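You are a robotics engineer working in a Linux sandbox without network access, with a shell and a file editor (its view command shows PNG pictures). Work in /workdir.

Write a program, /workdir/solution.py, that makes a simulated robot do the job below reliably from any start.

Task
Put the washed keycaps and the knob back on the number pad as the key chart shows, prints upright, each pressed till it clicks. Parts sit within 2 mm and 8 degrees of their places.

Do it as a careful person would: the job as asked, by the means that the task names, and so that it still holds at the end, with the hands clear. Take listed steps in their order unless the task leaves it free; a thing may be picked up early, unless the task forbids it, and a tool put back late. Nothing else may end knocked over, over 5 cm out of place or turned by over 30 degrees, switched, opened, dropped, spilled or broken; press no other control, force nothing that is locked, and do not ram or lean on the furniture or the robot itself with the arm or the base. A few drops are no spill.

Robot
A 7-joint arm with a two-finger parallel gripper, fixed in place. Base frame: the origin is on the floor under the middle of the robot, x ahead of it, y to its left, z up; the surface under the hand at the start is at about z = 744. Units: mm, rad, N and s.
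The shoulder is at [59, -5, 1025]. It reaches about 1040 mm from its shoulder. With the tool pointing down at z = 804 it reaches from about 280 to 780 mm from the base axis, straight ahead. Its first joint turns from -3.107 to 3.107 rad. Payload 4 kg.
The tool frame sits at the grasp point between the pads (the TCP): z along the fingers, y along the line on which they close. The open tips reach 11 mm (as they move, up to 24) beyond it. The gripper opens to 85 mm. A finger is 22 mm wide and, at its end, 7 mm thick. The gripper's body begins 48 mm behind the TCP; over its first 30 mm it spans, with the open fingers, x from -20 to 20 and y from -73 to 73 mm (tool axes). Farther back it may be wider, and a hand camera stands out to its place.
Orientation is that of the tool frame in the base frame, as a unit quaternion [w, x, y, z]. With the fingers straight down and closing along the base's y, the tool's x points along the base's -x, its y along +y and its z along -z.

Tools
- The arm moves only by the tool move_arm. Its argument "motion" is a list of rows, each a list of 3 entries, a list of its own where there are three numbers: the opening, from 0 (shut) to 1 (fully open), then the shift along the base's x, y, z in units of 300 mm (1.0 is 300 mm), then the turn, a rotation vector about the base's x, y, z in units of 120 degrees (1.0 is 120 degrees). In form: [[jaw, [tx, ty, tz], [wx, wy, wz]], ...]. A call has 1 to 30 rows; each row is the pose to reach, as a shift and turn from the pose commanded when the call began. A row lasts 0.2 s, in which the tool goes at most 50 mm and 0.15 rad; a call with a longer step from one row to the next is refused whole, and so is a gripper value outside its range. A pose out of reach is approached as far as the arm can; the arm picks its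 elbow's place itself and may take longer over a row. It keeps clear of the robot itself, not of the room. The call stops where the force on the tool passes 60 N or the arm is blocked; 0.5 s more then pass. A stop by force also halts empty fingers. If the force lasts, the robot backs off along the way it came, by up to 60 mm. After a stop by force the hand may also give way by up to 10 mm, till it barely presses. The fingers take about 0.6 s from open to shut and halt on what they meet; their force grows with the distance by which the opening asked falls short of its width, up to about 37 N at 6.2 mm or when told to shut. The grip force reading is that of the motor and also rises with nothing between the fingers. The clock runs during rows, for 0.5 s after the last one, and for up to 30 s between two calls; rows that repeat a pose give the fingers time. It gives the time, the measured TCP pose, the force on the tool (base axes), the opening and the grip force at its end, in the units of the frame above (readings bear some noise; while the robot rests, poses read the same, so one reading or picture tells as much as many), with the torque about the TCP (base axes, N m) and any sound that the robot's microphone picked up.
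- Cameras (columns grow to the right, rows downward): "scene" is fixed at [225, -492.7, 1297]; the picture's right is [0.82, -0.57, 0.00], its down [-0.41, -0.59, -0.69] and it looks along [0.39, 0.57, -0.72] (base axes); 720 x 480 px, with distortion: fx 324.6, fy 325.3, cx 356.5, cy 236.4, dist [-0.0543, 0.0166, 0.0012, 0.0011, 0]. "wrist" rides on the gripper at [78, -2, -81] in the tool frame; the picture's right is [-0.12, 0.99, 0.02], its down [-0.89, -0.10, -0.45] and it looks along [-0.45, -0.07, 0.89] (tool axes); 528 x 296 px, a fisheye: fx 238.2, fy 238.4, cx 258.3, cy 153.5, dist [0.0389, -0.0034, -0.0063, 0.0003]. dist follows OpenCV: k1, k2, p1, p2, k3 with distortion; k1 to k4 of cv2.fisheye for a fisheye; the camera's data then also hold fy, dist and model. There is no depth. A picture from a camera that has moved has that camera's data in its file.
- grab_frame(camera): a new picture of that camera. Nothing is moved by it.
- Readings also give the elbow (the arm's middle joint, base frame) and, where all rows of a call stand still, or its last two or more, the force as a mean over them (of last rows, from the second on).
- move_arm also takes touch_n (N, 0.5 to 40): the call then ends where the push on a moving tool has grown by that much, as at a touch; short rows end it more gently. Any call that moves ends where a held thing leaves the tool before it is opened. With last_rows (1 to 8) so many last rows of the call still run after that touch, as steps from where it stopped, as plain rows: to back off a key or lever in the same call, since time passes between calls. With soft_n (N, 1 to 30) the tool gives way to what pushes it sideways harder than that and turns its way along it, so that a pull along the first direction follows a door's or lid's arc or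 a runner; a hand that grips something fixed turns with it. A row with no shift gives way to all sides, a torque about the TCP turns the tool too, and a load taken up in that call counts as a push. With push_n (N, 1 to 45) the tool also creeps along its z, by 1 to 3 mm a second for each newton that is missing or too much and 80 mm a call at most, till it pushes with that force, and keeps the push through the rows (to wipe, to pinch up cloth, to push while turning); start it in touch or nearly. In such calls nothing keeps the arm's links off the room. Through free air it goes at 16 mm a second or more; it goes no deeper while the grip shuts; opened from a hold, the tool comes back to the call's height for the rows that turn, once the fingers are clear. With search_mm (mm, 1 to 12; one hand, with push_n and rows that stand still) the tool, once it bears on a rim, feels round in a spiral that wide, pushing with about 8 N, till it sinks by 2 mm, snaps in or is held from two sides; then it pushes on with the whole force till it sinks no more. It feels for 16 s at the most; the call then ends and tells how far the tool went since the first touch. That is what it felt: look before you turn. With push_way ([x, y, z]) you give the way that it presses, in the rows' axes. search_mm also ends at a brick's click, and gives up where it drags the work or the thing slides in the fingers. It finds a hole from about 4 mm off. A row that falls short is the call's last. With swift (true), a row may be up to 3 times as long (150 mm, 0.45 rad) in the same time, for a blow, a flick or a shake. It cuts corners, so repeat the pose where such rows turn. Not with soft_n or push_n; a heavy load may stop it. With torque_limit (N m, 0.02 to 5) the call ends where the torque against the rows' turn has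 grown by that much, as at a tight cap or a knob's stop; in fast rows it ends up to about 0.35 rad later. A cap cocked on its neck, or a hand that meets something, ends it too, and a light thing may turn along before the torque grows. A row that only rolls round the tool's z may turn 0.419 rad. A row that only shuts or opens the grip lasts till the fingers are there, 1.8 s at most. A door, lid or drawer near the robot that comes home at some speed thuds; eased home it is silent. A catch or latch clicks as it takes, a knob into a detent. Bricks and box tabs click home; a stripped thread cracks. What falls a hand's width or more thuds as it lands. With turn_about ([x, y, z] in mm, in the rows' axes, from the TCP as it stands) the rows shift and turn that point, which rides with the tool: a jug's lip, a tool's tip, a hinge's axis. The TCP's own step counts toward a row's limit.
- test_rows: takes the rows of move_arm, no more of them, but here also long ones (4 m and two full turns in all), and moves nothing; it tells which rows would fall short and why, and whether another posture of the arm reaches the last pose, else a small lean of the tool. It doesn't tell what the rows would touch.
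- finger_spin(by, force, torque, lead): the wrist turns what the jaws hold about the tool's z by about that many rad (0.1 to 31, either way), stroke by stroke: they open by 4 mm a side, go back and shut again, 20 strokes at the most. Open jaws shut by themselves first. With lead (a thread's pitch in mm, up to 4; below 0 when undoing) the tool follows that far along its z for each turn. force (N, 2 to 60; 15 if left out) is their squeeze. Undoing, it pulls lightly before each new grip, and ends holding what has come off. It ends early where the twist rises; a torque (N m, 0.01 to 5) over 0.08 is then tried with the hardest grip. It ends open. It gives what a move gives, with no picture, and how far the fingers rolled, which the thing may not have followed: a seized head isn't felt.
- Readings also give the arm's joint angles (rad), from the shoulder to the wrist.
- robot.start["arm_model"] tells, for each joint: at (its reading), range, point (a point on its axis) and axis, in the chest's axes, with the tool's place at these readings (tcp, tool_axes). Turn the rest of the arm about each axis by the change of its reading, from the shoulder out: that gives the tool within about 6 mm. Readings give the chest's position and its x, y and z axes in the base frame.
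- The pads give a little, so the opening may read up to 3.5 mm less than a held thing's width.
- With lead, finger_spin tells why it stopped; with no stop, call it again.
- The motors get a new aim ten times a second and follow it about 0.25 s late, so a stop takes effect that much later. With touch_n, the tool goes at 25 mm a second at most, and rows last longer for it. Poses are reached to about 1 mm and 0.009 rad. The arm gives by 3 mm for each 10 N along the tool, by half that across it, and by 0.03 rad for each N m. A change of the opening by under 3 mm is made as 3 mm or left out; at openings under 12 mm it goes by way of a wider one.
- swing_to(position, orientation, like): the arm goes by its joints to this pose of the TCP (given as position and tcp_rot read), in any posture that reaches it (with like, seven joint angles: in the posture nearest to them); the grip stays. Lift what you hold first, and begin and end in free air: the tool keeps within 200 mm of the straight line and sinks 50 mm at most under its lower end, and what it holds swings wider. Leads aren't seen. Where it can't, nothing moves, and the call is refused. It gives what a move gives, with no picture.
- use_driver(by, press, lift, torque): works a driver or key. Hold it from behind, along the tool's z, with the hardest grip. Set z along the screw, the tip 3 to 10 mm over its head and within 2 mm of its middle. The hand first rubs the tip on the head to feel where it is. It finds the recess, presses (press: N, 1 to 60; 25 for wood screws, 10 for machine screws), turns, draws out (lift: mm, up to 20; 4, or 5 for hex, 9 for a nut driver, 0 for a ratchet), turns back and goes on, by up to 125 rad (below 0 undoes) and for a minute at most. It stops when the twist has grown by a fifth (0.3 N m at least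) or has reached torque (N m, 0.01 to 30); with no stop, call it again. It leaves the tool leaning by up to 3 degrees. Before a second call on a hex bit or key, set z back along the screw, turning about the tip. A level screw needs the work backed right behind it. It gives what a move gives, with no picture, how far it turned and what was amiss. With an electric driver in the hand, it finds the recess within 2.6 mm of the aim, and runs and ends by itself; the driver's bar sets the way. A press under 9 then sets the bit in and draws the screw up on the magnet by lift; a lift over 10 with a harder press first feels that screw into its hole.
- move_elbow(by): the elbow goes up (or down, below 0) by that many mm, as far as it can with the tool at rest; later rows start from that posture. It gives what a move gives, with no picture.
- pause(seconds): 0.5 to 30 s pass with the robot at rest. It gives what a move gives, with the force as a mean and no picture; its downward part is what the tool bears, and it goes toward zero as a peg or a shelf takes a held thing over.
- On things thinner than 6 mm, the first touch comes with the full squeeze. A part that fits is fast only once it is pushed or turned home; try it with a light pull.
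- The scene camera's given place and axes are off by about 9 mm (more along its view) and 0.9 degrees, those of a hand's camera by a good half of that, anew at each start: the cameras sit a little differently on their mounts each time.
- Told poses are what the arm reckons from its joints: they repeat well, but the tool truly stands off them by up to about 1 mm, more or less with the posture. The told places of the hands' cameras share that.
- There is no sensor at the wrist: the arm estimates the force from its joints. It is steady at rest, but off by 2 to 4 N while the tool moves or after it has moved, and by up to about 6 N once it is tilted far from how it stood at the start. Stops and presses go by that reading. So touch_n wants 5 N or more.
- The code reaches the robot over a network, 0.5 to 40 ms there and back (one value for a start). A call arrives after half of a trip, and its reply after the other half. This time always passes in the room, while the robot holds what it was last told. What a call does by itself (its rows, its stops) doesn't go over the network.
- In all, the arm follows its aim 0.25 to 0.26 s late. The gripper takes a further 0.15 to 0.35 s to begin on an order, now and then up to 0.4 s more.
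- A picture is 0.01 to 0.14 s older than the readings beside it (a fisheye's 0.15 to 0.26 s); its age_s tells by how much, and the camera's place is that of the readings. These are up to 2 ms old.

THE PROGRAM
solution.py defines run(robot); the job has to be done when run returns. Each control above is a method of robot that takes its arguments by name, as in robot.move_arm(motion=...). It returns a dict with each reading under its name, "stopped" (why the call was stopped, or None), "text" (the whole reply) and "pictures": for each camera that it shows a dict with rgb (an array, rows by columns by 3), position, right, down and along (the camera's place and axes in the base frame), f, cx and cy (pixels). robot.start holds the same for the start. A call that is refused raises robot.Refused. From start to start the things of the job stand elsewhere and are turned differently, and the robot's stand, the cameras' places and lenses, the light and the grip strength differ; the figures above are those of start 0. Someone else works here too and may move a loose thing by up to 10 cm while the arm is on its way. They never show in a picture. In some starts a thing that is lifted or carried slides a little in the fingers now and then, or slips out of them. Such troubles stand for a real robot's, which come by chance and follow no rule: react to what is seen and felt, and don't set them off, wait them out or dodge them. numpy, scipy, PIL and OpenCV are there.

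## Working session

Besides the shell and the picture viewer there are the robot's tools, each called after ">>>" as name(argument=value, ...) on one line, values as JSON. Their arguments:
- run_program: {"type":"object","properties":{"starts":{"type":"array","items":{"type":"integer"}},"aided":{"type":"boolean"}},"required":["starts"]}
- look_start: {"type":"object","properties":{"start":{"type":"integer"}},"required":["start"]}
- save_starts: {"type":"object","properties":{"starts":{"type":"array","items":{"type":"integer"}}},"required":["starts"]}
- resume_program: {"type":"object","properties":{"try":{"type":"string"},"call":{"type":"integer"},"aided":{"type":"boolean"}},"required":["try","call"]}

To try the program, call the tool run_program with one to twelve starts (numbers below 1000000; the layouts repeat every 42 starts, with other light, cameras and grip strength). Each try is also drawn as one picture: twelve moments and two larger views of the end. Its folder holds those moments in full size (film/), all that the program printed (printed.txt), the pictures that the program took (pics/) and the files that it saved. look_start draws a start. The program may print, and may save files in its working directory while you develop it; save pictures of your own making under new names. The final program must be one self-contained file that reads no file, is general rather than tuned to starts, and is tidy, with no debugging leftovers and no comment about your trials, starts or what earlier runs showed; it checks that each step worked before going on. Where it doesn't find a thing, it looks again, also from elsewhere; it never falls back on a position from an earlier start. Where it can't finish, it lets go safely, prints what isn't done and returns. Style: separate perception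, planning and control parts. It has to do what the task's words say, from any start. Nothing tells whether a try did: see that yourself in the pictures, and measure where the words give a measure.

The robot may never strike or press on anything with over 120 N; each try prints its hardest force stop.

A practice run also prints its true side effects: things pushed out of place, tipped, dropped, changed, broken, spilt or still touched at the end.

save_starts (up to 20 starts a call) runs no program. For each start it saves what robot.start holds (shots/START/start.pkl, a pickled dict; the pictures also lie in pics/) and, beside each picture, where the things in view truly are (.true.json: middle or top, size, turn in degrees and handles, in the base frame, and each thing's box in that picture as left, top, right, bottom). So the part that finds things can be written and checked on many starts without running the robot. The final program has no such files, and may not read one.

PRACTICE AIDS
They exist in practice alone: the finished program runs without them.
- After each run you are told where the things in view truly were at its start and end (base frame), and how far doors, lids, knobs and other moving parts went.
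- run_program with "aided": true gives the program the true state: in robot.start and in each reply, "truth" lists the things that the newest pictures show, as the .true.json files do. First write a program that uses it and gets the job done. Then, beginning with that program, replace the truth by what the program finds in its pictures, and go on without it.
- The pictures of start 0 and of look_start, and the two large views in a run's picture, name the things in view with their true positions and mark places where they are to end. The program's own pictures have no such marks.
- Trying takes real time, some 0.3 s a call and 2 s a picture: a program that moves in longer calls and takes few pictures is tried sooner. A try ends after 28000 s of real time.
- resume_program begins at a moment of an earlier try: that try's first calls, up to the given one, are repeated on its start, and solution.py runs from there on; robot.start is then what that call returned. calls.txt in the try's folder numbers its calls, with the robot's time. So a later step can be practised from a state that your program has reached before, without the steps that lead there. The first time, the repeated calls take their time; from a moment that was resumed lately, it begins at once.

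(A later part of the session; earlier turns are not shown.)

View /workdir/out/a.png

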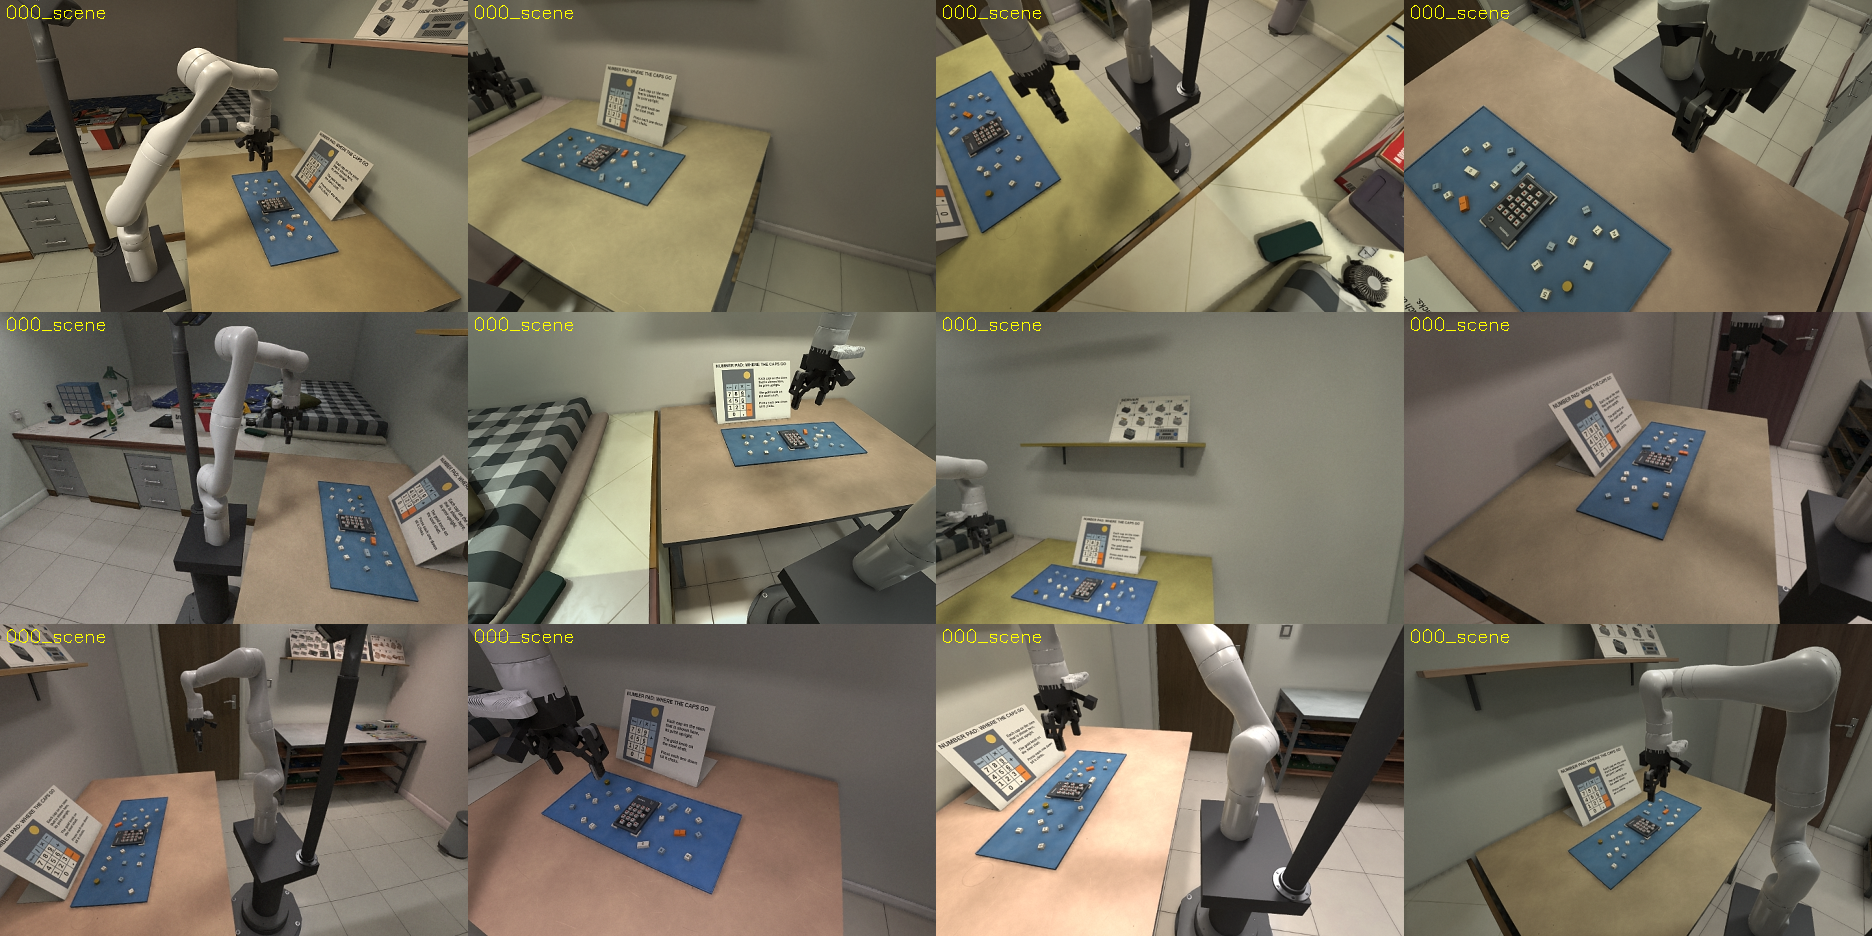

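```bash
cd /workdir && ls && ls src dev && wc src/* && cat src/00_head.py src/10_view.py
```

```text
dev
out
pics
runs
shots
solution.py
src
src_v1
start0
dev:
ba.py
base.py
build.py
caps1.py
ed.py
ev.py
glyph0.py
glyph1.py
glyph2.py
knob.py
mont.py
off.py
sheet.py
t0.py
t1.py
t10.py
t11.py
t12.py
t13.py
t2.py
t3.py
t4.py
t5.py
t6.py
t7.py
t8.py
t9.py
vis.py
wrap.py
z5.npy

src:
00_head.py
10_view.py
20_pad.py
30_parts.py
40_plan.py
50_control.py
prints.txt
  129   682  4508 src/00_head.py
  110   571  5452 src/10_view.py
   92   543  4428 src/20_pad.py
  235  1399 11587 src/30_parts.py
  197  1252 10584 src/40_plan.py
  357  1900 18383 src/50_control.py
   26   192  1976 src/prints.txt
 1146  6539 56918 total
"""Put the keycaps and the knob back on the number pad.

Perception finds the mat, calibrates the hand camera on the pad's red stems and reads each cap by
fitting a model of its shape and print.  Planning chooses grips that the arm can reach at both ends.
Control takes a part by its top edge, sets it on its stem and presses it until it clicks.
Units are mm, rad and N in the base frame.
"""
from dataclasses import dataclass, field, replace
from functools import lru_cache

import cv2
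import numpy as np
from scipy import ndimage
from scipy.interpolate import CubicSpline
from scipy.optimize import least_squares, linear_sum_assignment
from scipy.spatial.transform import Rotation
from scipy.special import ndtr

DEG = np.pi / 180
UP = np.array([0.0, 0.0, 1.0])
ROUGH_TABLE_Z = 744.0

# The number pad at full size; its true scale is measured.  Pad axes: x to the right, y to the top row.
PITCH = 19.05
KEY_CHART = {  # print: column, row, width and height in key pitches
    "Num": (0, 0, 1, 1), "/": (1, 0, 1, 1), "x": (2, 0, 1, 1), "-": (3, 0, 1, 1),
    "7": (0, 1, 1, 1), "8": (1, 1, 1, 1), "9": (2, 1, 1, 1), "+": (3, 1.5, 1, 2),
    "4": (0, 2, 1, 1), "5": (1, 2, 1, 1), "6": (2, 2, 1, 1),
    "1": (0, 3, 1, 1), "2": (1, 3, 1, 1), "3": (2, 3, 1, 1), "Enter": (3, 3.5, 1, 2),
    "0": (0.5, 4, 2, 1), ".": (2, 4, 1, 1),
}
KNOB, SOCKET = "knob", "socket"
SEATS = {name: ((col - 1.5) * PITCH, (2 - row) * PITCH) for name, (col, row, _, _) in KEY_CHART.items()}
SEATS[KNOB] = (26.0, 69.0)
STEM_Z = 22.4  # middle of a red stem, over the mat
CAP_FOOT, CAP_TOP, CAP_HEIGHT = 18.1, 14.7, 11.0
KNOB_WIDTH, KNOB_HEIGHT = 20.0, 13.0
CAP_HOME_Z, KNOB_HOME_Z = 32.0, 33.0  # the tops of parts that have clicked home
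CLICK_TRAVEL = 1.3
CASE = ((-46.0, -56.0, 0.0), (46.0, 86.0, 16.0))
KEY_FIELD = ((-36.0, -45.5, 0.0), (36.0, 45.5, 25.0))
MAT_X, MAT_Y = (-325.0, 325.0), (-120.0, 150.0)

#PRINTS
# Finger axes are the tool's, with the origin between the finger tips.
TIP_REACH = 22.4  # from the TCP to the tips of nearly shut fingers
FULL_GAP = 85.0
FINGERS_DOWN = np.diag([1.0, -1.0, -1.0])


def turn(vector):
    return Rotation.from_rotvec(vector).as_matrix()


def turn_z(angle):
    c, s = np.cos(angle), np.sin(angle)
    return np.array([[c, -s, 0.0], [s, c, 0.0], [0.0, 0.0, 1.0]])


def turn_between(start, end):
    return Rotation.from_matrix(end @ start.T).as_rotvec()


def way(angle):
    return np.array([np.cos(angle), np.sin(angle), 0.0])


def wrap(angle, period=2 * np.pi):
    return (angle + period / 2) % period - period / 2


def at_height(point, z):
    return np.array([point[0], point[1], z])


def level_distance(a, b):
    return float(np.hypot(a[0] - b[0], a[1] - b[1]))


@dataclass
class Pose:
    """Where the finger tips are, and the tool's axes.  The camera stands out along the tool's x."""
    tip: np.ndarray
    axes: np.ndarray

    @classmethod
    def of(cls, tip, heading, lean=(0, 0, 0)):
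        return cls(np.asarray(tip, float), turn(lean) @ turn_z(heading) @ FINGERS_DOWN)

    @property
    def lean(self):
        axis = np.cross(-UP, self.axes[:, 2])
        return axis / (np.linalg.norm(axis) + 1e-12) * np.arccos(np.clip(-self.axes[2, 2], -1, 1))

    @property
    def heading(self):
        camera_side = turn(-self.lean) @ self.axes[:, 0]
        return float(np.arctan2(camera_side[1], camera_side[0]))

    @property
    def tcp(self):
        return self.tip - TIP_REACH * self.axes[:, 2]

    def world(self, points):
        return np.asarray(points, float) @ self.axes.T + self.tip

    def moved(self, shift=(0, 0, 0), twist=(0, 0, 0)):
        return Pose(self.tip + shift, turn(twist) @ self.axes)

    def at_height(self, z):
        return Pose(at_height(self.tip, z), self.axes)


@lru_cache(maxsize=None)
def hand_blocks(gap):
    """Points on the blocks that make up the fingers and the gripper's body, in finger axes."""
    def block(x, y, z):
        ticks = [np.linspace(low, high, 2 + int((high - low) / 6)) for low, high in (x, y, z)]
        return np.stack(np.meshgrid(*ticks), -1).reshape(-1, 3)

    inner = gap / 2
    drawn_back = 57.5 - np.sqrt(57.5 ** 2 - (inner - 5.5) ** 2)
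    finger = [block((-11, 11), (inner, inner + 7.5), (-38, 0)),
              block((-8, 8), (inner + 7, inner + 15), (-38, -16)),
              block((-20, 20), (inner + 1, inner + 34), (-60, -38)),
              block((-20, 20), (0, 73), (-84, -62))]
    return [points * [1, side, 1] - drawn_back * UP for points in finger for side in (1, -1)]


# ======================================================================================================
# Perception
# ======================================================================================================

class View:
    """A picture with its camera.  `mount` corrects the told place and axes (shift and turn in camera axes)."""

    def __init__(self, picture, mount=(0.0,) * 6):
        self.rgb = np.asarray(picture["rgb"], np.float32)
        self.focal = np.array([picture["f"], picture.get("fy", picture["f"])])
        self.middle = np.array([picture["cx"], picture["cy"]])
        self.dist = np.asarray(picture.get("dist", np.zeros(5)), float)
        self.fisheye = picture.get("model") == "fisheye"
        self.told_place = np.asarray(picture["position"], float)
        axes = np.array([picture["right"], picture["down"], picture["along"]], float).T
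        self.told_axes = Rotation.from_matrix(axes).as_matrix()
        self.clear = np.ones(self.rgb.shape[:2], bool)
        self.correct(mount)

    def correct(self, mount):
        self.place = self.told_place + self.told_axes @ np.asarray(mount[:3])
        self.axes = self.told_axes @ turn(mount[3:])
        return self

    def _stretch(self, square):
        k = self.dist
        if self.fisheye:
            return 1 + square * (k[0] + square * (k[1] + square * (k[2] + square * k[3])))
        square = np.minimum(square, 3.0)
        return 1 + square * (k[0] + square * (k[1] + square * k[4]))

    def project(self, points):
        local = (np.asarray(points, float) - self.place) @ self.axes
        off_axis = np.hypot(local[..., 0], local[..., 1]) + 1e-9
        if self.fisheye:
            radius = np.minimum(np.arctan2(off_axis, local[..., 2]), 1.45)
        else:
            radius = off_axis / np.maximum(local[..., 2], 1.0)
        radius = radius * self._stretch(radius ** 2)
        return local[..., :2] * (radius / off_axis)[..., None] * self.focal + self.middle

    def rays(self, pixels):
        flat = (np.asarray(pixels, float) - self.middle) / self.focal
        seen = np.linalg.norm(flat, axis=-1) + 1e-9
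        radius = seen
        for _ in range(8):
            radius = seen / self._stretch(np.minimum(radius ** 2, 2.1))
        angle = radius if self.fisheye else np.arctan(radius)
        return np.concatenate([flat * (np.sin(angle) / seen)[..., None], np.cos(angle)[..., None]], -1) @ self.axes.T

    def on_level(self, pixels, z):
        rays = self.rays(pixels)
        return self.place + rays * ((z - self.place[2]) / np.minimum(rays[..., 2], -1e-3))[..., None]

    def sample(self, image, points):
        """The values of an image of this view at a grid of points; 0 outside the picture."""
        pixels = np.clip(self.project(points), -99, 9999).astype(np.float32)
        return cv2.remap(image.astype(np.float32), pixels[..., 0], pixels[..., 1], cv2.INTER_LINEAR)

    def outline(self, points):
        """The mask of the pixels that a convex body covers."""
        corners = cv2.convexHull(np.int32(np.round(self.project(points) * 16)))
        return cv2.fillConvexPoly(np.zeros(self.clear.shape, np.uint8), corners, 1, shift=4) > 0

    def hide_hand(self, pose, gap):
        """Leave out the pixels that show the hand or lie outside the lens's circle."""
        rows, columns = np.indices(self.clear.shape)
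        self.clear = np.hypot(columns - self.middle[0], rows - self.middle[1]) < 0.47 * self.clear.shape[1]
        for points in hand_blocks(round(gap, 1)):
            self.clear &= ~ndimage.binary_dilation(self.outline(pose.world(points)), iterations=2)
        return self

    def blueness(self, blur=1.0):
        smooth = cv2.GaussianBlur(self.rgb, (0, 0), blur)
        return np.log((smooth[..., 2] + 4) / (smooth[..., 0] + 4))


def level_grid(middle, half, step):
    ticks = np.arange(-half, half + step / 2, step)
    x, y = np.meshgrid(ticks, ticks)
    return np.stack([x, y, np.zeros_like(x)], -1) + middle


def guess_pad_places(view, step=5.0):
    """Where the pad may be, the likeliest first: the widest gap in each large blue patch at table height."""
    grid = level_grid((ROUGH_TABLE_Z + 10) * UP, 1150, step)
    blueness = view.sample(view.blueness() + 9, grid) - 9
    guesses = []
    for level in np.arange(-0.2, 0.8, 0.1):
        blue = ndimage.binary_opening(blueness > level, iterations=2)
        labels, count = ndimage.label(blue)
        for label in range(1, count + 1):
            patch = labels == label
            if not 30000 < patch.sum() * step ** 2 < 260000:
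                continue
            outline = cv2.convexHull(np.argwhere(patch)[:, ::-1].astype(np.int32))
            hull = cv2.fillConvexPoly(np.zeros(blue.shape, np.uint8), outline, 1) > 0
            depth = ndimage.gaussian_filter(ndimage.distance_transform_edt(hull & ~blue) * step, 3)
            has_gap = 20 < depth.max() < 60
            place = grid[np.unravel_index(depth.argmax(), depth.shape)] if has_gap else grid[hull].mean(0)
            if 300 < np.hypot(*place[:2]) < 900:
                merit = np.median(blueness[patch]) + 2 * patch.sum() / hull.sum() + has_gap * depth.max() / 30
                guesses.append((merit, at_height(place, ROUGH_TABLE_Z)))
    places = []
    for _, place in sorted(guesses, key=lambda guess: -guess[0]):
        if all(level_distance(place, other) > 80 for other in places):
            places.append(place)
    return places
```

```bash
cd /workdir && cat src/20_pad.py
```

```text
@dataclass
class Pad:
    """The number pad: the point on the mat under the middle of its keys, its turn and its scale."""
    origin: np.ndarray
    yaw: float
    scale: float

    @property
    def axes(self):
        return turn_z(self.yaw)

    def world(self, points):
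        return np.asarray(points, float) * self.scale @ self.axes.T + self.origin

    def local(self, points):
        return (np.asarray(points, float) - self.origin) @ self.axes / self.scale

    def stems(self, names=KEY_CHART):
        return self.world(np.reshape([(*SEATS[name], STEM_Z) for name in names], (-1, 3)))


def red_spots(view):
    """The middles of the small red spots in a view, in pixels."""
    smooth = cv2.GaussianBlur(view.rgb, (0, 0), 0.7)
    red = (smooth[..., 0] - smooth[..., 1:].max(-1)) / (smooth[..., 0] + 10)
    cast = cv2.medianBlur(np.uint8(np.clip(red * 200 + 100, 0, 255)), 25) / 200 - 0.5
    red = (red - cast) / (1 - cast) * view.clear
    labels, count = ndimage.label(red > 0.3)
    sizes = np.bincount(labels.ravel(), minlength=count + 1)
    cut = set(labels[~ndimage.binary_erosion(view.clear, iterations=2)])
    chosen = [label for label in range(1, count + 1) if 4 <= sizes[label] <= 250 and label not in cut]
    weight = np.clip((red - 0.15) / 0.3, 0, 1)
    middles = ndimage.center_of_mass(weight, ndimage.grey_dilation(labels, 3), chosen)
    return np.reshape(middles, (-1, 2))[:, ::-1]


def find_pad(view, mat_z):
    """Match the pattern of the bare stems to the red spots of one view; None if it isn't there."""
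    spots = view.on_level(red_spots(view), mat_z + STEM_Z) @ [1, 1j, 0]
    model = np.array([complex(*SEATS[name]) for name in KEY_CHART])
    best, best_merit = None, 11.0
    for a, b in np.argwhere(np.triu(abs(abs(spots[:, None] - spots) / PITCH - 1) < 0.25)):
        for i, j in np.argwhere(abs(abs(model[:, None] - model) - PITCH) < 0.1):
            factor = (spots[b] - spots[a]) / (model[j] - model[i])
            misses = abs((model - model[i])[:, None] * factor + spots[a] - spots)
            merit = np.clip(1 - (misses.min(1) / 6) ** 2, 0, 1).sum()
            if merit > best_merit:
                found = misses.min(1) < 6
                best, best_merit = np.polyfit(model[found], spots[misses.argmin(1)[found]], 1), merit
    if best is None:
        return None
    return Pad(np.array([best[1].real, best[1].imag, mat_z]), float(np.angle(best[0])), abs(best[0]))


def match_stems(view, stems, within):
    """Which of these stems the view shows within some mm of where they are expected, and at which pixels."""
    pixels = red_spots(view)
    if not len(pixels) or not len(stems):
        return np.zeros(0, int), np.zeros((0, 2))
    misses = np.linalg.norm(stems[:, None] - view.on_level(pixels, stems[0, 2]), axis=-1)
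    found = np.flatnonzero(misses.min(1) < within)
    return found, pixels[misses.argmin(1)[found]]


def calibrate(views, pad, felt_z=None):
    """Solve for the pad and the hand camera's mount together; None if the views disagree.

    Each view may stand a little off its told place.  `felt_z` is the mat's height as the fingers found it.
    """
    sightings = []
    for view in views:
        rough = find_pad(view, pad.origin[2])
        if rough is not None:
            sightings.append((view, *match_stems(view, rough.stems(), 3.0)))
    if len(sightings) < len(views) - 2:
        return None

    def misses(x):
        stems, mount, strays = Pad(x[:3], x[3], x[4]).stems(), x[5:11], x[11:].reshape(-1, 3)
        seen = [(view.correct(mount).project(stems[found] + stray) - pixels).ravel() / 0.15
                for (view, found, pixels), stray in zip(sightings, strays)]
        felt = [] if felt_z is None else [(x[2] - felt_z) / 0.05]
        return np.concatenate(seen + [mount[:3] / 8, mount[3:] / (0.8 * DEG), strays.ravel() / 0.3, felt])

    first = np.r_[pad.origin, pad.yaw, pad.scale, np.zeros(6 + 3 * len(sightings))]
    result = least_squares(misses, first, loss="soft_l1", f_scale=2, x_scale="jac")
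    log('calib', len(sightings), result.x[:3], round(result.x[3] / DEG, 2), round(result.x[4], 4), result.x[5:8], result.x[8:11] / DEG, 'res', np.percentile(abs(result.fun), 90).round(2), abs(result.x[11:]).max().round(2)) #DEV
    if np.percentile(abs(result.fun), 90) > 5 or abs(result.x[11:]).max() > 2.5:
        return None
    return Pad(result.x[:3], result.x[3], result.x[4]), result.x[5:11]
```

```bash
cd /workdir && cat src/30_parts.py
```

```text
@dataclass
class Part:
    """A cap or the knob: the middle of its top and its axes (x to the print's right, y to its top, z out)."""
    name: str
    top: np.ndarray
    axes: np.ndarray
    scale: float
    misfit: float = 0.0  # the share of its pixels' variance that the model leaves unexplained
    ink: float = 0.0  # log of the factor by which the print lowers that share
    evidence: list = field(default_factory=list)

    @property
    def yaw(self):
        return float(np.arctan2(self.axes[1, 0] - self.axes[0, 1], self.axes[0, 0] + self.axes[1, 1]))

    @property
    def tilt(self):
        return float(np.arccos(np.clip(self.axes[2, 2], -1, 1)))

    @property
    def height(self):
        return (KNOB_HEIGHT if self.name == KNOB else CAP_HEIGHT) * self.scale

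    @property
    def middle(self):
        return self.top - self.axes[:, 2] * self.height / 2

    def size(self, depth):
        """Its widths along its x and y at some depth under its top."""
        if self.name == KNOB:
            return np.full(2, KNOB_WIDTH * self.scale)
        side = CAP_TOP + (CAP_FOOT - CAP_TOP) * depth / self.height
        return (side + (np.array(KEY_CHART[self.name][2:]) - 1) * PITCH) * self.scale

    def ring(self, depth):
        """The corners of its outline at some depth under its top, counterclockwise."""
        if self.name == KNOB:
            corners = np.array([way(angle)[:2] for angle in np.arange(16) * np.pi / 8])
        else:
            corners = np.array([[1, -1], [1, 1], [-1, 1], [-1, -1]])
        return self.top + corners * self.size(depth) / 2 @ self.axes[:, :2].T - depth * self.axes[:, 2]

    def corners(self):
        return np.vstack([self.ring(0), self.ring(self.height)])

    def faces(self):
        """The corners of its top and foot, and of its sides, counterclockwise as seen from outside."""
        top, foot = self.ring(0), self.ring(self.height)
        return np.stack([top, foot[::-1]]), np.stack([top, foot, np.roll(foot, -1, 0), np.roll(top, -1, 0)], 1)

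    def moved(self, shift=(0, 0, 0), twist=(0, 0, 0)):
        return replace(self, top=self.top + shift, axes=turn(twist) @ self.axes)


def home_pose(pad, name, proud=0.0):
    """A part as it sits when it has clicked home, or that many mm over it."""
    top = pad.world([*SEATS[name], KNOB_HOME_Z if name == KNOB else CAP_HOME_Z])
    return Part(name, top + proud * UP, pad.axes, pad.scale)


@lru_cache(maxsize=None)
def print_image(name, blur_tenths):
    """A cap's print at ten pixels a mm, with the middle of the top at (100, 100) and its y along the rows."""
    image = np.zeros((804, 804), np.uint8)
    width, strokes = PRINTS[name]
    for stroke in strokes.split("|"):
        points = np.array([point.split(",") for point in stroke.split()], float)
        curve = CubicSpline(np.linspace(0, 1, len(points)), points)(np.linspace(0, 1, 60))
        cv2.polylines(image, [np.int32(np.round(curve * 40 + 401.5))], False, 255, round(width * 40))
    image = cv2.resize(image.astype(np.float32) / 255, (201, 201), interpolation=cv2.INTER_AREA)
    return cv2.GaussianBlur(image, (0, 0), blur_tenths)


class Patch:
    """The pixels around a part.  A pose is judged by how well flat faces and ink explain the steps between them."""
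    BLUR = 0.75
    STEP = 3
    POWER = 1.5

    def __init__(self, view, points, margin):
        self.view = view
        inside = view.outline(points)
        self.pixel_mm = np.linalg.norm(points.mean(0) - view.place) / view.focal[0]
        near = (cv2.distanceTransform(np.uint8(~inside), cv2.DIST_L2, 3) <= margin / self.pixel_mm) & view.clear
        whole = cv2.contourArea(cv2.convexHull(np.float32(view.project(points))))
        self.shown = (inside & view.clear).sum() / max(whole, inside.sum(), 1)
        pixels = np.argwhere(near)[:, ::-1]
        self.rays = view.rays(pixels)
        x, y = ((pixels - view.project(points.mean(0))) * self.pixel_mm / 10).T
        self.ramps = np.stack([np.ones_like(x), x, y, x * x, x * y, y * y], 1)
        index = np.where(near, np.cumsum(near).reshape(near.shape) - 1, -1)
        pairs = np.hstack([[grid[self.STEP:].ravel(), grid[:-self.STEP].ravel()] for grid in (index, index.T)])
        self.pairs = pairs[:, pairs.min(0) >= 0]
        self.steps = self._steps(100 / self.POWER * ((view.rgb[near].astype(float) + 5) / 100) ** self.POWER)

    def _steps(self, values):
        return values[self.pairs[0]] - values[self.pairs[1]]

    def _cover(self, faces):
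        """How much of each pixel each face covers; nothing if it is turned away."""
        spokes = faces - self.view.place
        normals = np.cross(np.roll(spokes, -1, 1), spokes)
        normals *= self.view.focal[0] / self.BLUR / np.linalg.norm(normals, axis=-1, keepdims=True)
        between_opposite_edges = np.maximum(sum(np.split(ndtr(normals @ self.rays.T), 2, axis=1)) - 1, 0)
        return (between_opposite_edges.prod(1) if faces.shape[1] == 4 else between_opposite_edges.min(1)).T

    def _mark(self, name, middle, part):
        rays, eye = self.rays @ part.axes, (self.view.place - middle) @ part.axes
        spots = (eye[:2] + rays[:, :2] * abs(eye[2] / np.maximum(abs(rays[:, 2:]), 0.05))) / part.scale * 10 + 100
        return ndimage.map_coordinates(print_image(name, round(self.BLUR * self.pixel_mm * 10)), spots.T[::-1], order=1)

    def layers(self, part, inked):
        ends, sides = (self._cover(faces) for faces in part.faces())
        if (self.view.place - part.top) @ part.axes[:, 2] < 0:
            ink = ends[:, 1] * self._mark(SOCKET, part.top - part.height * part.axes[:, 2], part)
        else:
            ink = ends[:, 0] * (self._mark(part.name, part.top, part) if inked and part.name != KNOB else 0)
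        end = ends.sum(1, keepdims=True)
        body = end + sides.sum(1, keepdims=True)
        return np.hstack([ink[:, None], end * self.ramps, sides, body * self.ramps[:, 1:], self.ramps[:, 1:]])

    def misses(self, part, inked=True):
        """What the layers leave unexplained when each has its best colour."""
        layers = self._steps(self.layers(part, inked))
        paints = np.linalg.solve(layers.T @ layers + 0.3 * np.eye(layers.shape[1]), layers.T @ self.steps)
        return (self.steps - layers @ paints).ravel()

    def error(self, part, inked=True):
        return float(np.mean(self.misses(part, inked) ** 2))


def fit_part(patches, part, freedoms, inked=True, rounds=8):
    """Move a part along its freedoms (rows of shift and twist, each about 1 mm) till it best explains the patches."""
    def misses(pose):
        return np.concatenate([patch.misses(pose, inked) for patch in patches])

    def stepped(amounts):
        motion = amounts @ freedoms
        return part.moved(motion[:3], motion[3:])

    now = misses(part)
    for _ in range(rounds):
        slopes = np.stack([(misses(stepped(nudge)) - now) / 0.03 for nudge in 0.03 * np.eye(len(freedoms))], 1)
        step = -np.linalg.solve(slopes.T @ slopes + np.eye(len(freedoms)), slopes.T @ now)
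        step /= max(1.0, abs(step).max())
        tried = [(pose, misses(pose)) for pose in (stepped(step), stepped(2.5 * step))]
        pose, then = min(tried, key=lambda option: option[1] @ option[1])
        if then @ then >= now @ now:
            break
        part, now = pose, then
        if abs(step).max() < 0.01:
            break
    contrast = sum(np.sum(patch.steps ** 2) for patch in patches)
    blank = np.concatenate([patch.misses(part, inked=False) for patch in patches])
    return replace(part, misfit=float(now @ now / contrast), ink=float(np.log(blank @ blank / (now @ now))))


def freedoms(shifts, twists=()):
    return np.array([np.r_[axis, 0, 0, 0] for axis in shifts] + [np.r_[0, 0, 0, axis] / 10 for axis in twists])


ON_LEVEL = freedoms(np.eye(3)[:2], [UP])
UPRIGHT = freedoms(np.eye(3), [UP])
ANY_WAY = freedoms(np.eye(3), np.eye(3))
GOLDEN = -0.7  # the knob and the Enter cap are less blue than this


def box_corners(box):
    return np.stack(np.meshgrid(*np.transpose(box)), -1).reshape(-1, 3)


def find_blobs(view, pad, middle, half):
    """Part-sized patches whose colour stands out from the mat or table around them, as points at half a cap's height."""
    grid = level_grid(at_height(middle, pad.origin[2] + CAP_HEIGHT / 2), half, 1.0)
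    usable = view.clear & ~view.outline(pad.world(box_corners(CASE)))
    usable &= ~view.outline(pad.world(box_corners(KEY_FIELD) * [1.03, 1.03, 1.3]))
    steep = np.linalg.norm((grid - view.place)[..., :2], axis=-1) < 1.3 * (view.place[2] - pad.origin[2])
    seen = (view.sample(usable, grid) > 0.99) & steep
    if seen.sum() < 400:
        return []
    blueness = view.sample(view.blueness(), grid)
    blueness[~seen] = (np.indices(seen.shape).sum(0) % 2 * 18 - 9)[~seen]  # extremes that cancel in a median
    ground = cv2.medianBlur(np.uint8(np.clip(blueness * 80 + 128, 0, 255)), 61) / 80 - 1.6
    disc = cv2.getStructuringElement(cv2.MORPH_ELLIPSE, (7, 7))
    labels, count = ndimage.label(ndimage.binary_opening(ndimage.binary_fill_holes(abs(blueness - ground) > 0.17) & seen, disc))
    blobs = [grid[labels == label] for label in range(1, count + 1)]
    return [blob for blob in blobs if 130 < len(blob) < 1500]


def read_print(patch, shapes):
    """Try each print each way round on the fitted shapes.  The evidence holds the log error of every reading."""
    readings = []
    for shape in shapes:
        for name in [KNOB] if shape.name == KNOB else KEY_CHART:
            for quarter in range(1 if name == KNOB else 4):
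                part = replace(shape, name=name, axes=shape.axes @ turn_z(quarter * np.pi / 2))
                if np.allclose(np.roll(part.size(0), quarter), shape.size(0)):
                    readings.append((patch.error(part), part))
    readings.sort(key=lambda reading: reading[0])
    fits = sorted((fit_part([patch], part, ON_LEVEL, rounds=4) for _, part in readings[:6]), key=lambda fit: fit.misfit)
    return replace(fits[0], evidence=[(fit.name, fit.yaw, np.log(fit.misfit / fits[0].misfit)) for fit in fits])


def identify(view, blob, pad):
    """The part that best explains a blob; None if the view cuts it off."""
    patch = Patch(view, blob, 3.0)
    spread, directions = np.linalg.eigh(np.cov(blob[:, :2].T))
    starts = [("5", yaw * DEG) for yaw in (0, 30, 60) if spread[1] < 75]
    if spread[1] < 100 and np.percentile(view.sample(view.blueness(), blob[None]), 20) < GOLDEN:
        starts.append((KNOB, 0))
    if spread[1] > 50:
        starts.append(("0", np.arctan2(directions[1, 1], directions[0, 1])))
    shapes = {}
    for name, yaw in starts:
        part = Part(name, blob.mean(0), turn_z(yaw), pad.scale)
        part.top[2] = pad.origin[2] + part.height
        part = fit_part([patch], part, ON_LEVEL, inked=False)
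        if name not in shapes or part.misfit < shapes[name].misfit:
            shapes[name] = part
    part = read_print(patch, shapes.values())
    golden = np.median(view.blueness()[view.outline(part.ring(0))]) < GOLDEN
    genuine = part.misfit < 0.13 and (golden if part.name in (KNOB, "Enter") else part.ink > 0.15)
    return part if genuine and Patch(view, part.corners(), 0).shown > 0.93 else None


def track_part(views, part, moves, margin):
    """Fit a part whose pose is roughly known; None if the views hardly show it."""
    for _ in range(2):
        patches = [Patch(view, part.corners(), margin) for view in views]
        if min(patch.shown for patch in patches) < 0.4:
            return None
        part = fit_part(patches, part, moves)
    return part
```

```bash
cd /workdir && cat src/40_plan.py
```

```text
# ======================================================================================================
# Planning
# ======================================================================================================

ORDER = ["Num", "/", "x", "-", "4", "5", "6", "0", ".", "+", "Enter", "7", "8", "9", "1", "2", "3", KNOB]
TRAVEL_HEIGHT = 50.0  # of the finger tips over the mat
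ROLL_LIMIT = 160 * DEG
SPARE_GAP = 10.0
CAMERA_BOX = ((55.0, -28.0, -140.0), (112.0, 28.0, -85.0))
WRIST_BOX = ((-65.0, -50.0, -330.0), (90.0, 50.0, -130.0))


@dataclass
class Grip:
    """A hold on a part: where the camera stands about the part's z, the lean about the closing line, the depth."""
    side: float
    pitch: float
    depth: float

    def pose(self, part):
        axes = part.axes @ turn_z(self.side) @ turn([0, -self.pitch, 0]) @ FINGERS_DOWN
        return Pose(part.top - self.depth * part.axes[:, 2], axes)

    def width(self, part):
        return part.size(self.depth + 6 * abs(np.tan(self.pitch)))[1 - round(self.side / (np.pi / 2)) % 2]


class ArmModel:
    """What the arm reaches, and how it gives under a load."""
    JOINT_STIFFNESS = 9e5  # N mm per rad
    TOOL_GIVE = 0.3  # mm per N

    def __init__(self, start):
        model, chest, chest_axes = start["arm_model"], np.array(start["chest position"]), np.array(start["chest axes"])
        self.angles = np.array(model["at"])
        self.points = np.array(model["point"]) @ chest_axes + chest
        self.axes = np.array(model["axis"]) @ chest_axes
        self.shoulder = at_height(self.points[0], self.points[1, 2])
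        self.span = np.linalg.norm(np.diff(self.points[1::2], axis=0), axis=1).sum()
        self.hand = np.linalg.norm(np.array(model["tcp"]) @ chest_axes + chest - self.points[5]) + TIP_REACH

    def wrist(self, pose):
        return pose.tip - self.hand * pose.axes[:, 2]

    def bearing(self, point):
        return float(np.arctan2(point[1] - self.shoulder[1], point[0] - self.shoulder[0]))

    def roll(self, pose):
        """About the last joint's angle with the elbow up: 0 with the camera on the far side."""
        return wrap(pose.heading - self.bearing(self.wrist(pose)))

    def reaches(self, pose):
        return np.linalg.norm(self.wrist(pose) - self.shoulder) < self.span - 6 and abs(self.roll(pose)) < ROLL_LIMIT

    def give(self, angles, tip, force):
        """The shift and twist by which the aim has to lead the finger tips for them to push with this force."""
        rotation, offset = np.eye(3), np.zeros(3)
        shift, twist = self.TOOL_GIVE * force * [0.5, 0.5, 1], np.zeros(3)
        for point, axis, change in zip(self.points, self.axes, np.array(angles) - self.angles):
            point, axis = rotation @ point + offset, rotation @ axis
            lever = np.cross(axis, tip - point)
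            bend = lever @ force / self.JOINT_STIFFNESS
            shift, twist = shift + bend * lever, twist + bend * axis
            rotation, offset = turn(axis * change) @ rotation, turn(axis * change) @ (offset - point) + point
        return shift, twist


def box_distance(points, box):
    beyond = np.maximum(np.array(box[0]) - points, points - np.array(box[1]))
    return float((np.linalg.norm(np.maximum(beyond, 0), axis=-1) + np.minimum(beyond.max(-1), 0)).min())


def part_distance(points, part):
    half = part.size(part.height / 2) / 2
    return box_distance((points - part.top) @ part.axes, ((*-half, -part.height), (*half, 0)))


class Planner:
    """Chooses viewpoints, grips and ways.  `pad` is None until it has been found."""

    def __init__(self, model):
        self.model = model
        self.pad = None

    @property
    def travel_z(self):
        return self.pad.origin[2] + TRAVEL_HEIGHT

    def raised(self, pose):
        return pose.at_height(max(self.travel_z, pose.tip[2]))

    def chart_clearance(self, pose):
        """How far the hand stays in front of the key chart, which leans back from behind the mat."""
        corners = pose.world(np.vstack([box_corners(CAMERA_BOX), box_corners(WRIST_BOX), [[0, 73, -60], [0, -73, -60]]]))
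        local = (corners - self.pad.origin) @ self.pad.axes
        return float((MAT_Y[1] + 0.5 * local[:, 2] - local[:, 1]).min())

    def clearance(self, pose, gap, parts):
        """The least distance from the hand to the pad and to these parts."""
        points = pose.world(np.vstack(hand_blocks(round(gap)) + [box_corners(CAMERA_BOX)]))
        points = points[points[:, 2] < max(self.travel_z, pose.tip[2] + 5)]
        near = [part for part in parts if level_distance(part.top, pose.tip) < 150]
        return min([box_distance(self.pad.local(points), box) for box in (CASE, KEY_FIELD)]
                   + [part_distance(points, part) for part in near])

    def possible(self, pose):
        return self.model.reaches(pose) and self.model.reaches(self.raised(pose)) and self.chart_clearance(pose) > 0

    def line(self, start, end, step=33.0):
        """Poses from one to another; the wrist turns the way that its range allows and keeps off the chart."""
        model = self.model
        swing = model.roll(end) - model.roll(start) + wrap(model.bearing(model.wrist(end)) - model.bearing(model.wrist(start)))
        angle = abs(swing) + np.linalg.norm(end.lean - start.lean)
        count = int(max(np.linalg.norm(end.tip - start.tip) / step, angle / 0.14)) + 1
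        poses = []
        for share in np.arange(1, count) / count:
            pose = Pose.of(start.tip + share * (end.tip - start.tip), start.heading + share * swing,
                           start.lean + share * (end.lean - start.lean))
            if self.pad is not None and self.chart_clearance(start) > -3:
                pose = pose.moved(min(self.chart_clearance(pose), 0) * self.pad.axes[:, 1])
            poses.append(pose)
        return poses + [end]

    def route(self, start, end):
        """Up to the travel height, across, and down."""
        over_start, over_end = self.raised(start), self.raised(end)
        rise = self.line(start, over_start, 15) if over_start.tip[2] > start.tip[2] + 1 else []
        fall = self.line(over_end, end, 12) if over_end.tip[2] > end.tip[2] else []
        return rise + self.line(over_start, over_end) + fall

    def viewpoint(self, target, heading, height=TRAVEL_HEIGHT, lean=0.0, ahead=45.0):
        """A pose near this heading that shows the target ahead of the fingers; None if there is none."""
        outward = np.cross(way(self.model.bearing(target)), UP)
        options = [(swing, extra) for swing in range(-180, 180, 15) for extra in (0, 8, 16, 24, 32)]
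        for swing, extra in sorted(options, key=lambda option: abs(option[0]) + 4 * option[1]):
            pose = Pose.of(target, heading + swing * DEG, (lean + extra * DEG) * outward)
            pose = pose.moved(-ahead * pose.axes[:, 0])
            pose = pose.moved((self.pad.origin[2] + height - pose.tip[2]) / pose.axes[2, 2] * pose.axes[:, 2])
            if self.possible(pose):
                return pose
        return None

    def fitting_grip(self, part, others, now):
        """The best grip that serves both to take a part and to set it on its seat, with that seat; or None."""
        seat = home_pose(self.pad, part.name, CLICK_TRAVEL)
        round_part = part.name == KNOB
        sides = np.arange(0, 360, 30 if round_part else 90) * DEG
        for pitch in np.array([0, 4, 8, 12]) * DEG:
            options = []
            for side in sides:
                grip = Grip(side, pitch, 7.0 if round_part else 4.2 - 8 * pitch)
                take, width = grip.pose(part), grip.width(part)
                room = self.clearance(take, width + SPARE_GAP, others) if self.possible(take) else -1
                for end in [seat.moved(twist=spin * UP) for spin in sides] if round_part else [seat]:
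                    put = grip.pose(end)
                    if self.possible(put):
                        rolls = np.array([self.model.roll(pose) for pose in (now, take, put)])
                        crowded = self.clearance(put, width + 6, others) < 1
                        cost = (0.2 * abs(np.diff(rolls)).sum() + 2 * np.maximum(abs(rolls[1:]) - 2.3, 0).sum()
                                + (9 if round_part else 1) * crowded + 0.04 * width + max(6 - room, 0))
                        hold = replace(grip, depth=2.4) if crowded and not round_part else grip
                        options.append((cost if room > 2 and not (crowded and pitch) else np.inf, hold, end))
            if options:
                cost, grip, end = min(options, key=lambda option: option[0])
                return (grip, end) if np.isfinite(cost) else None
        return None

    def free_spot(self, near, others):
        """A clear, well reachable place on the mat, close to the given one."""
        x, y = np.meshgrid(np.arange(MAT_X[0] + 50, MAT_X[1] - 50, 6), np.arange(MAT_Y[0] + 35, MAT_Y[1] - 60, 6))
        local = np.stack([x.ravel(), y.ravel(), 0 * x.ravel()], 1)
        spots = self.pad.world(local)
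        room = np.array([box_distance(point, CASE) - 15 for point in local])
        for part in others:
            room = np.minimum(room, np.linalg.norm((spots - part.top)[:, :2], axis=1) - part.size(0).max() * 0.7)
        stretch = np.linalg.norm((spots - self.model.shoulder)[:, :2], axis=1) - (self.model.span - 60)
        cost = np.linalg.norm((spots - near)[:, :2], axis=1) + 20 * np.maximum(35 - room, 0) + 20 * np.maximum(stretch, 0)
        return spots[cost.argmin()]

    def shifting_grip(self, part, others):
        """Any grip that takes an awkwardly lying part, with a handier place on the mat for it; or None."""
        options = []
        for side in np.arange(0, 360, 30 if part.name == KNOB else 90) * DEG:
            for pitch in np.arange(0, 45, 4) * DEG:
                for depth in (4.2, 3.0, 2.0):
                    grip = Grip(side, pitch, min(depth, part.height - 1.8 - 11 * np.sin(pitch)))
                    if self.possible(grip.pose(part)):
                        room = self.clearance(grip.pose(part), grip.width(part) + SPARE_GAP, others)
                        options.append((4 * pitch + max(4 - room, 0) - 0.6 * depth + 0.02 * grip.width(part), grip))
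        if not options:
            return None
        grip = min(options, key=lambda option: option[0])[1]
        spot = self.free_spot(part.top, others)
        yaw = self.model.bearing(spot) + np.clip(self.model.roll(grip.pose(part)), -1.2, 1.2) - grip.side
        return grip, replace(part, top=spot + part.height * UP, axes=turn_z(yaw))
```

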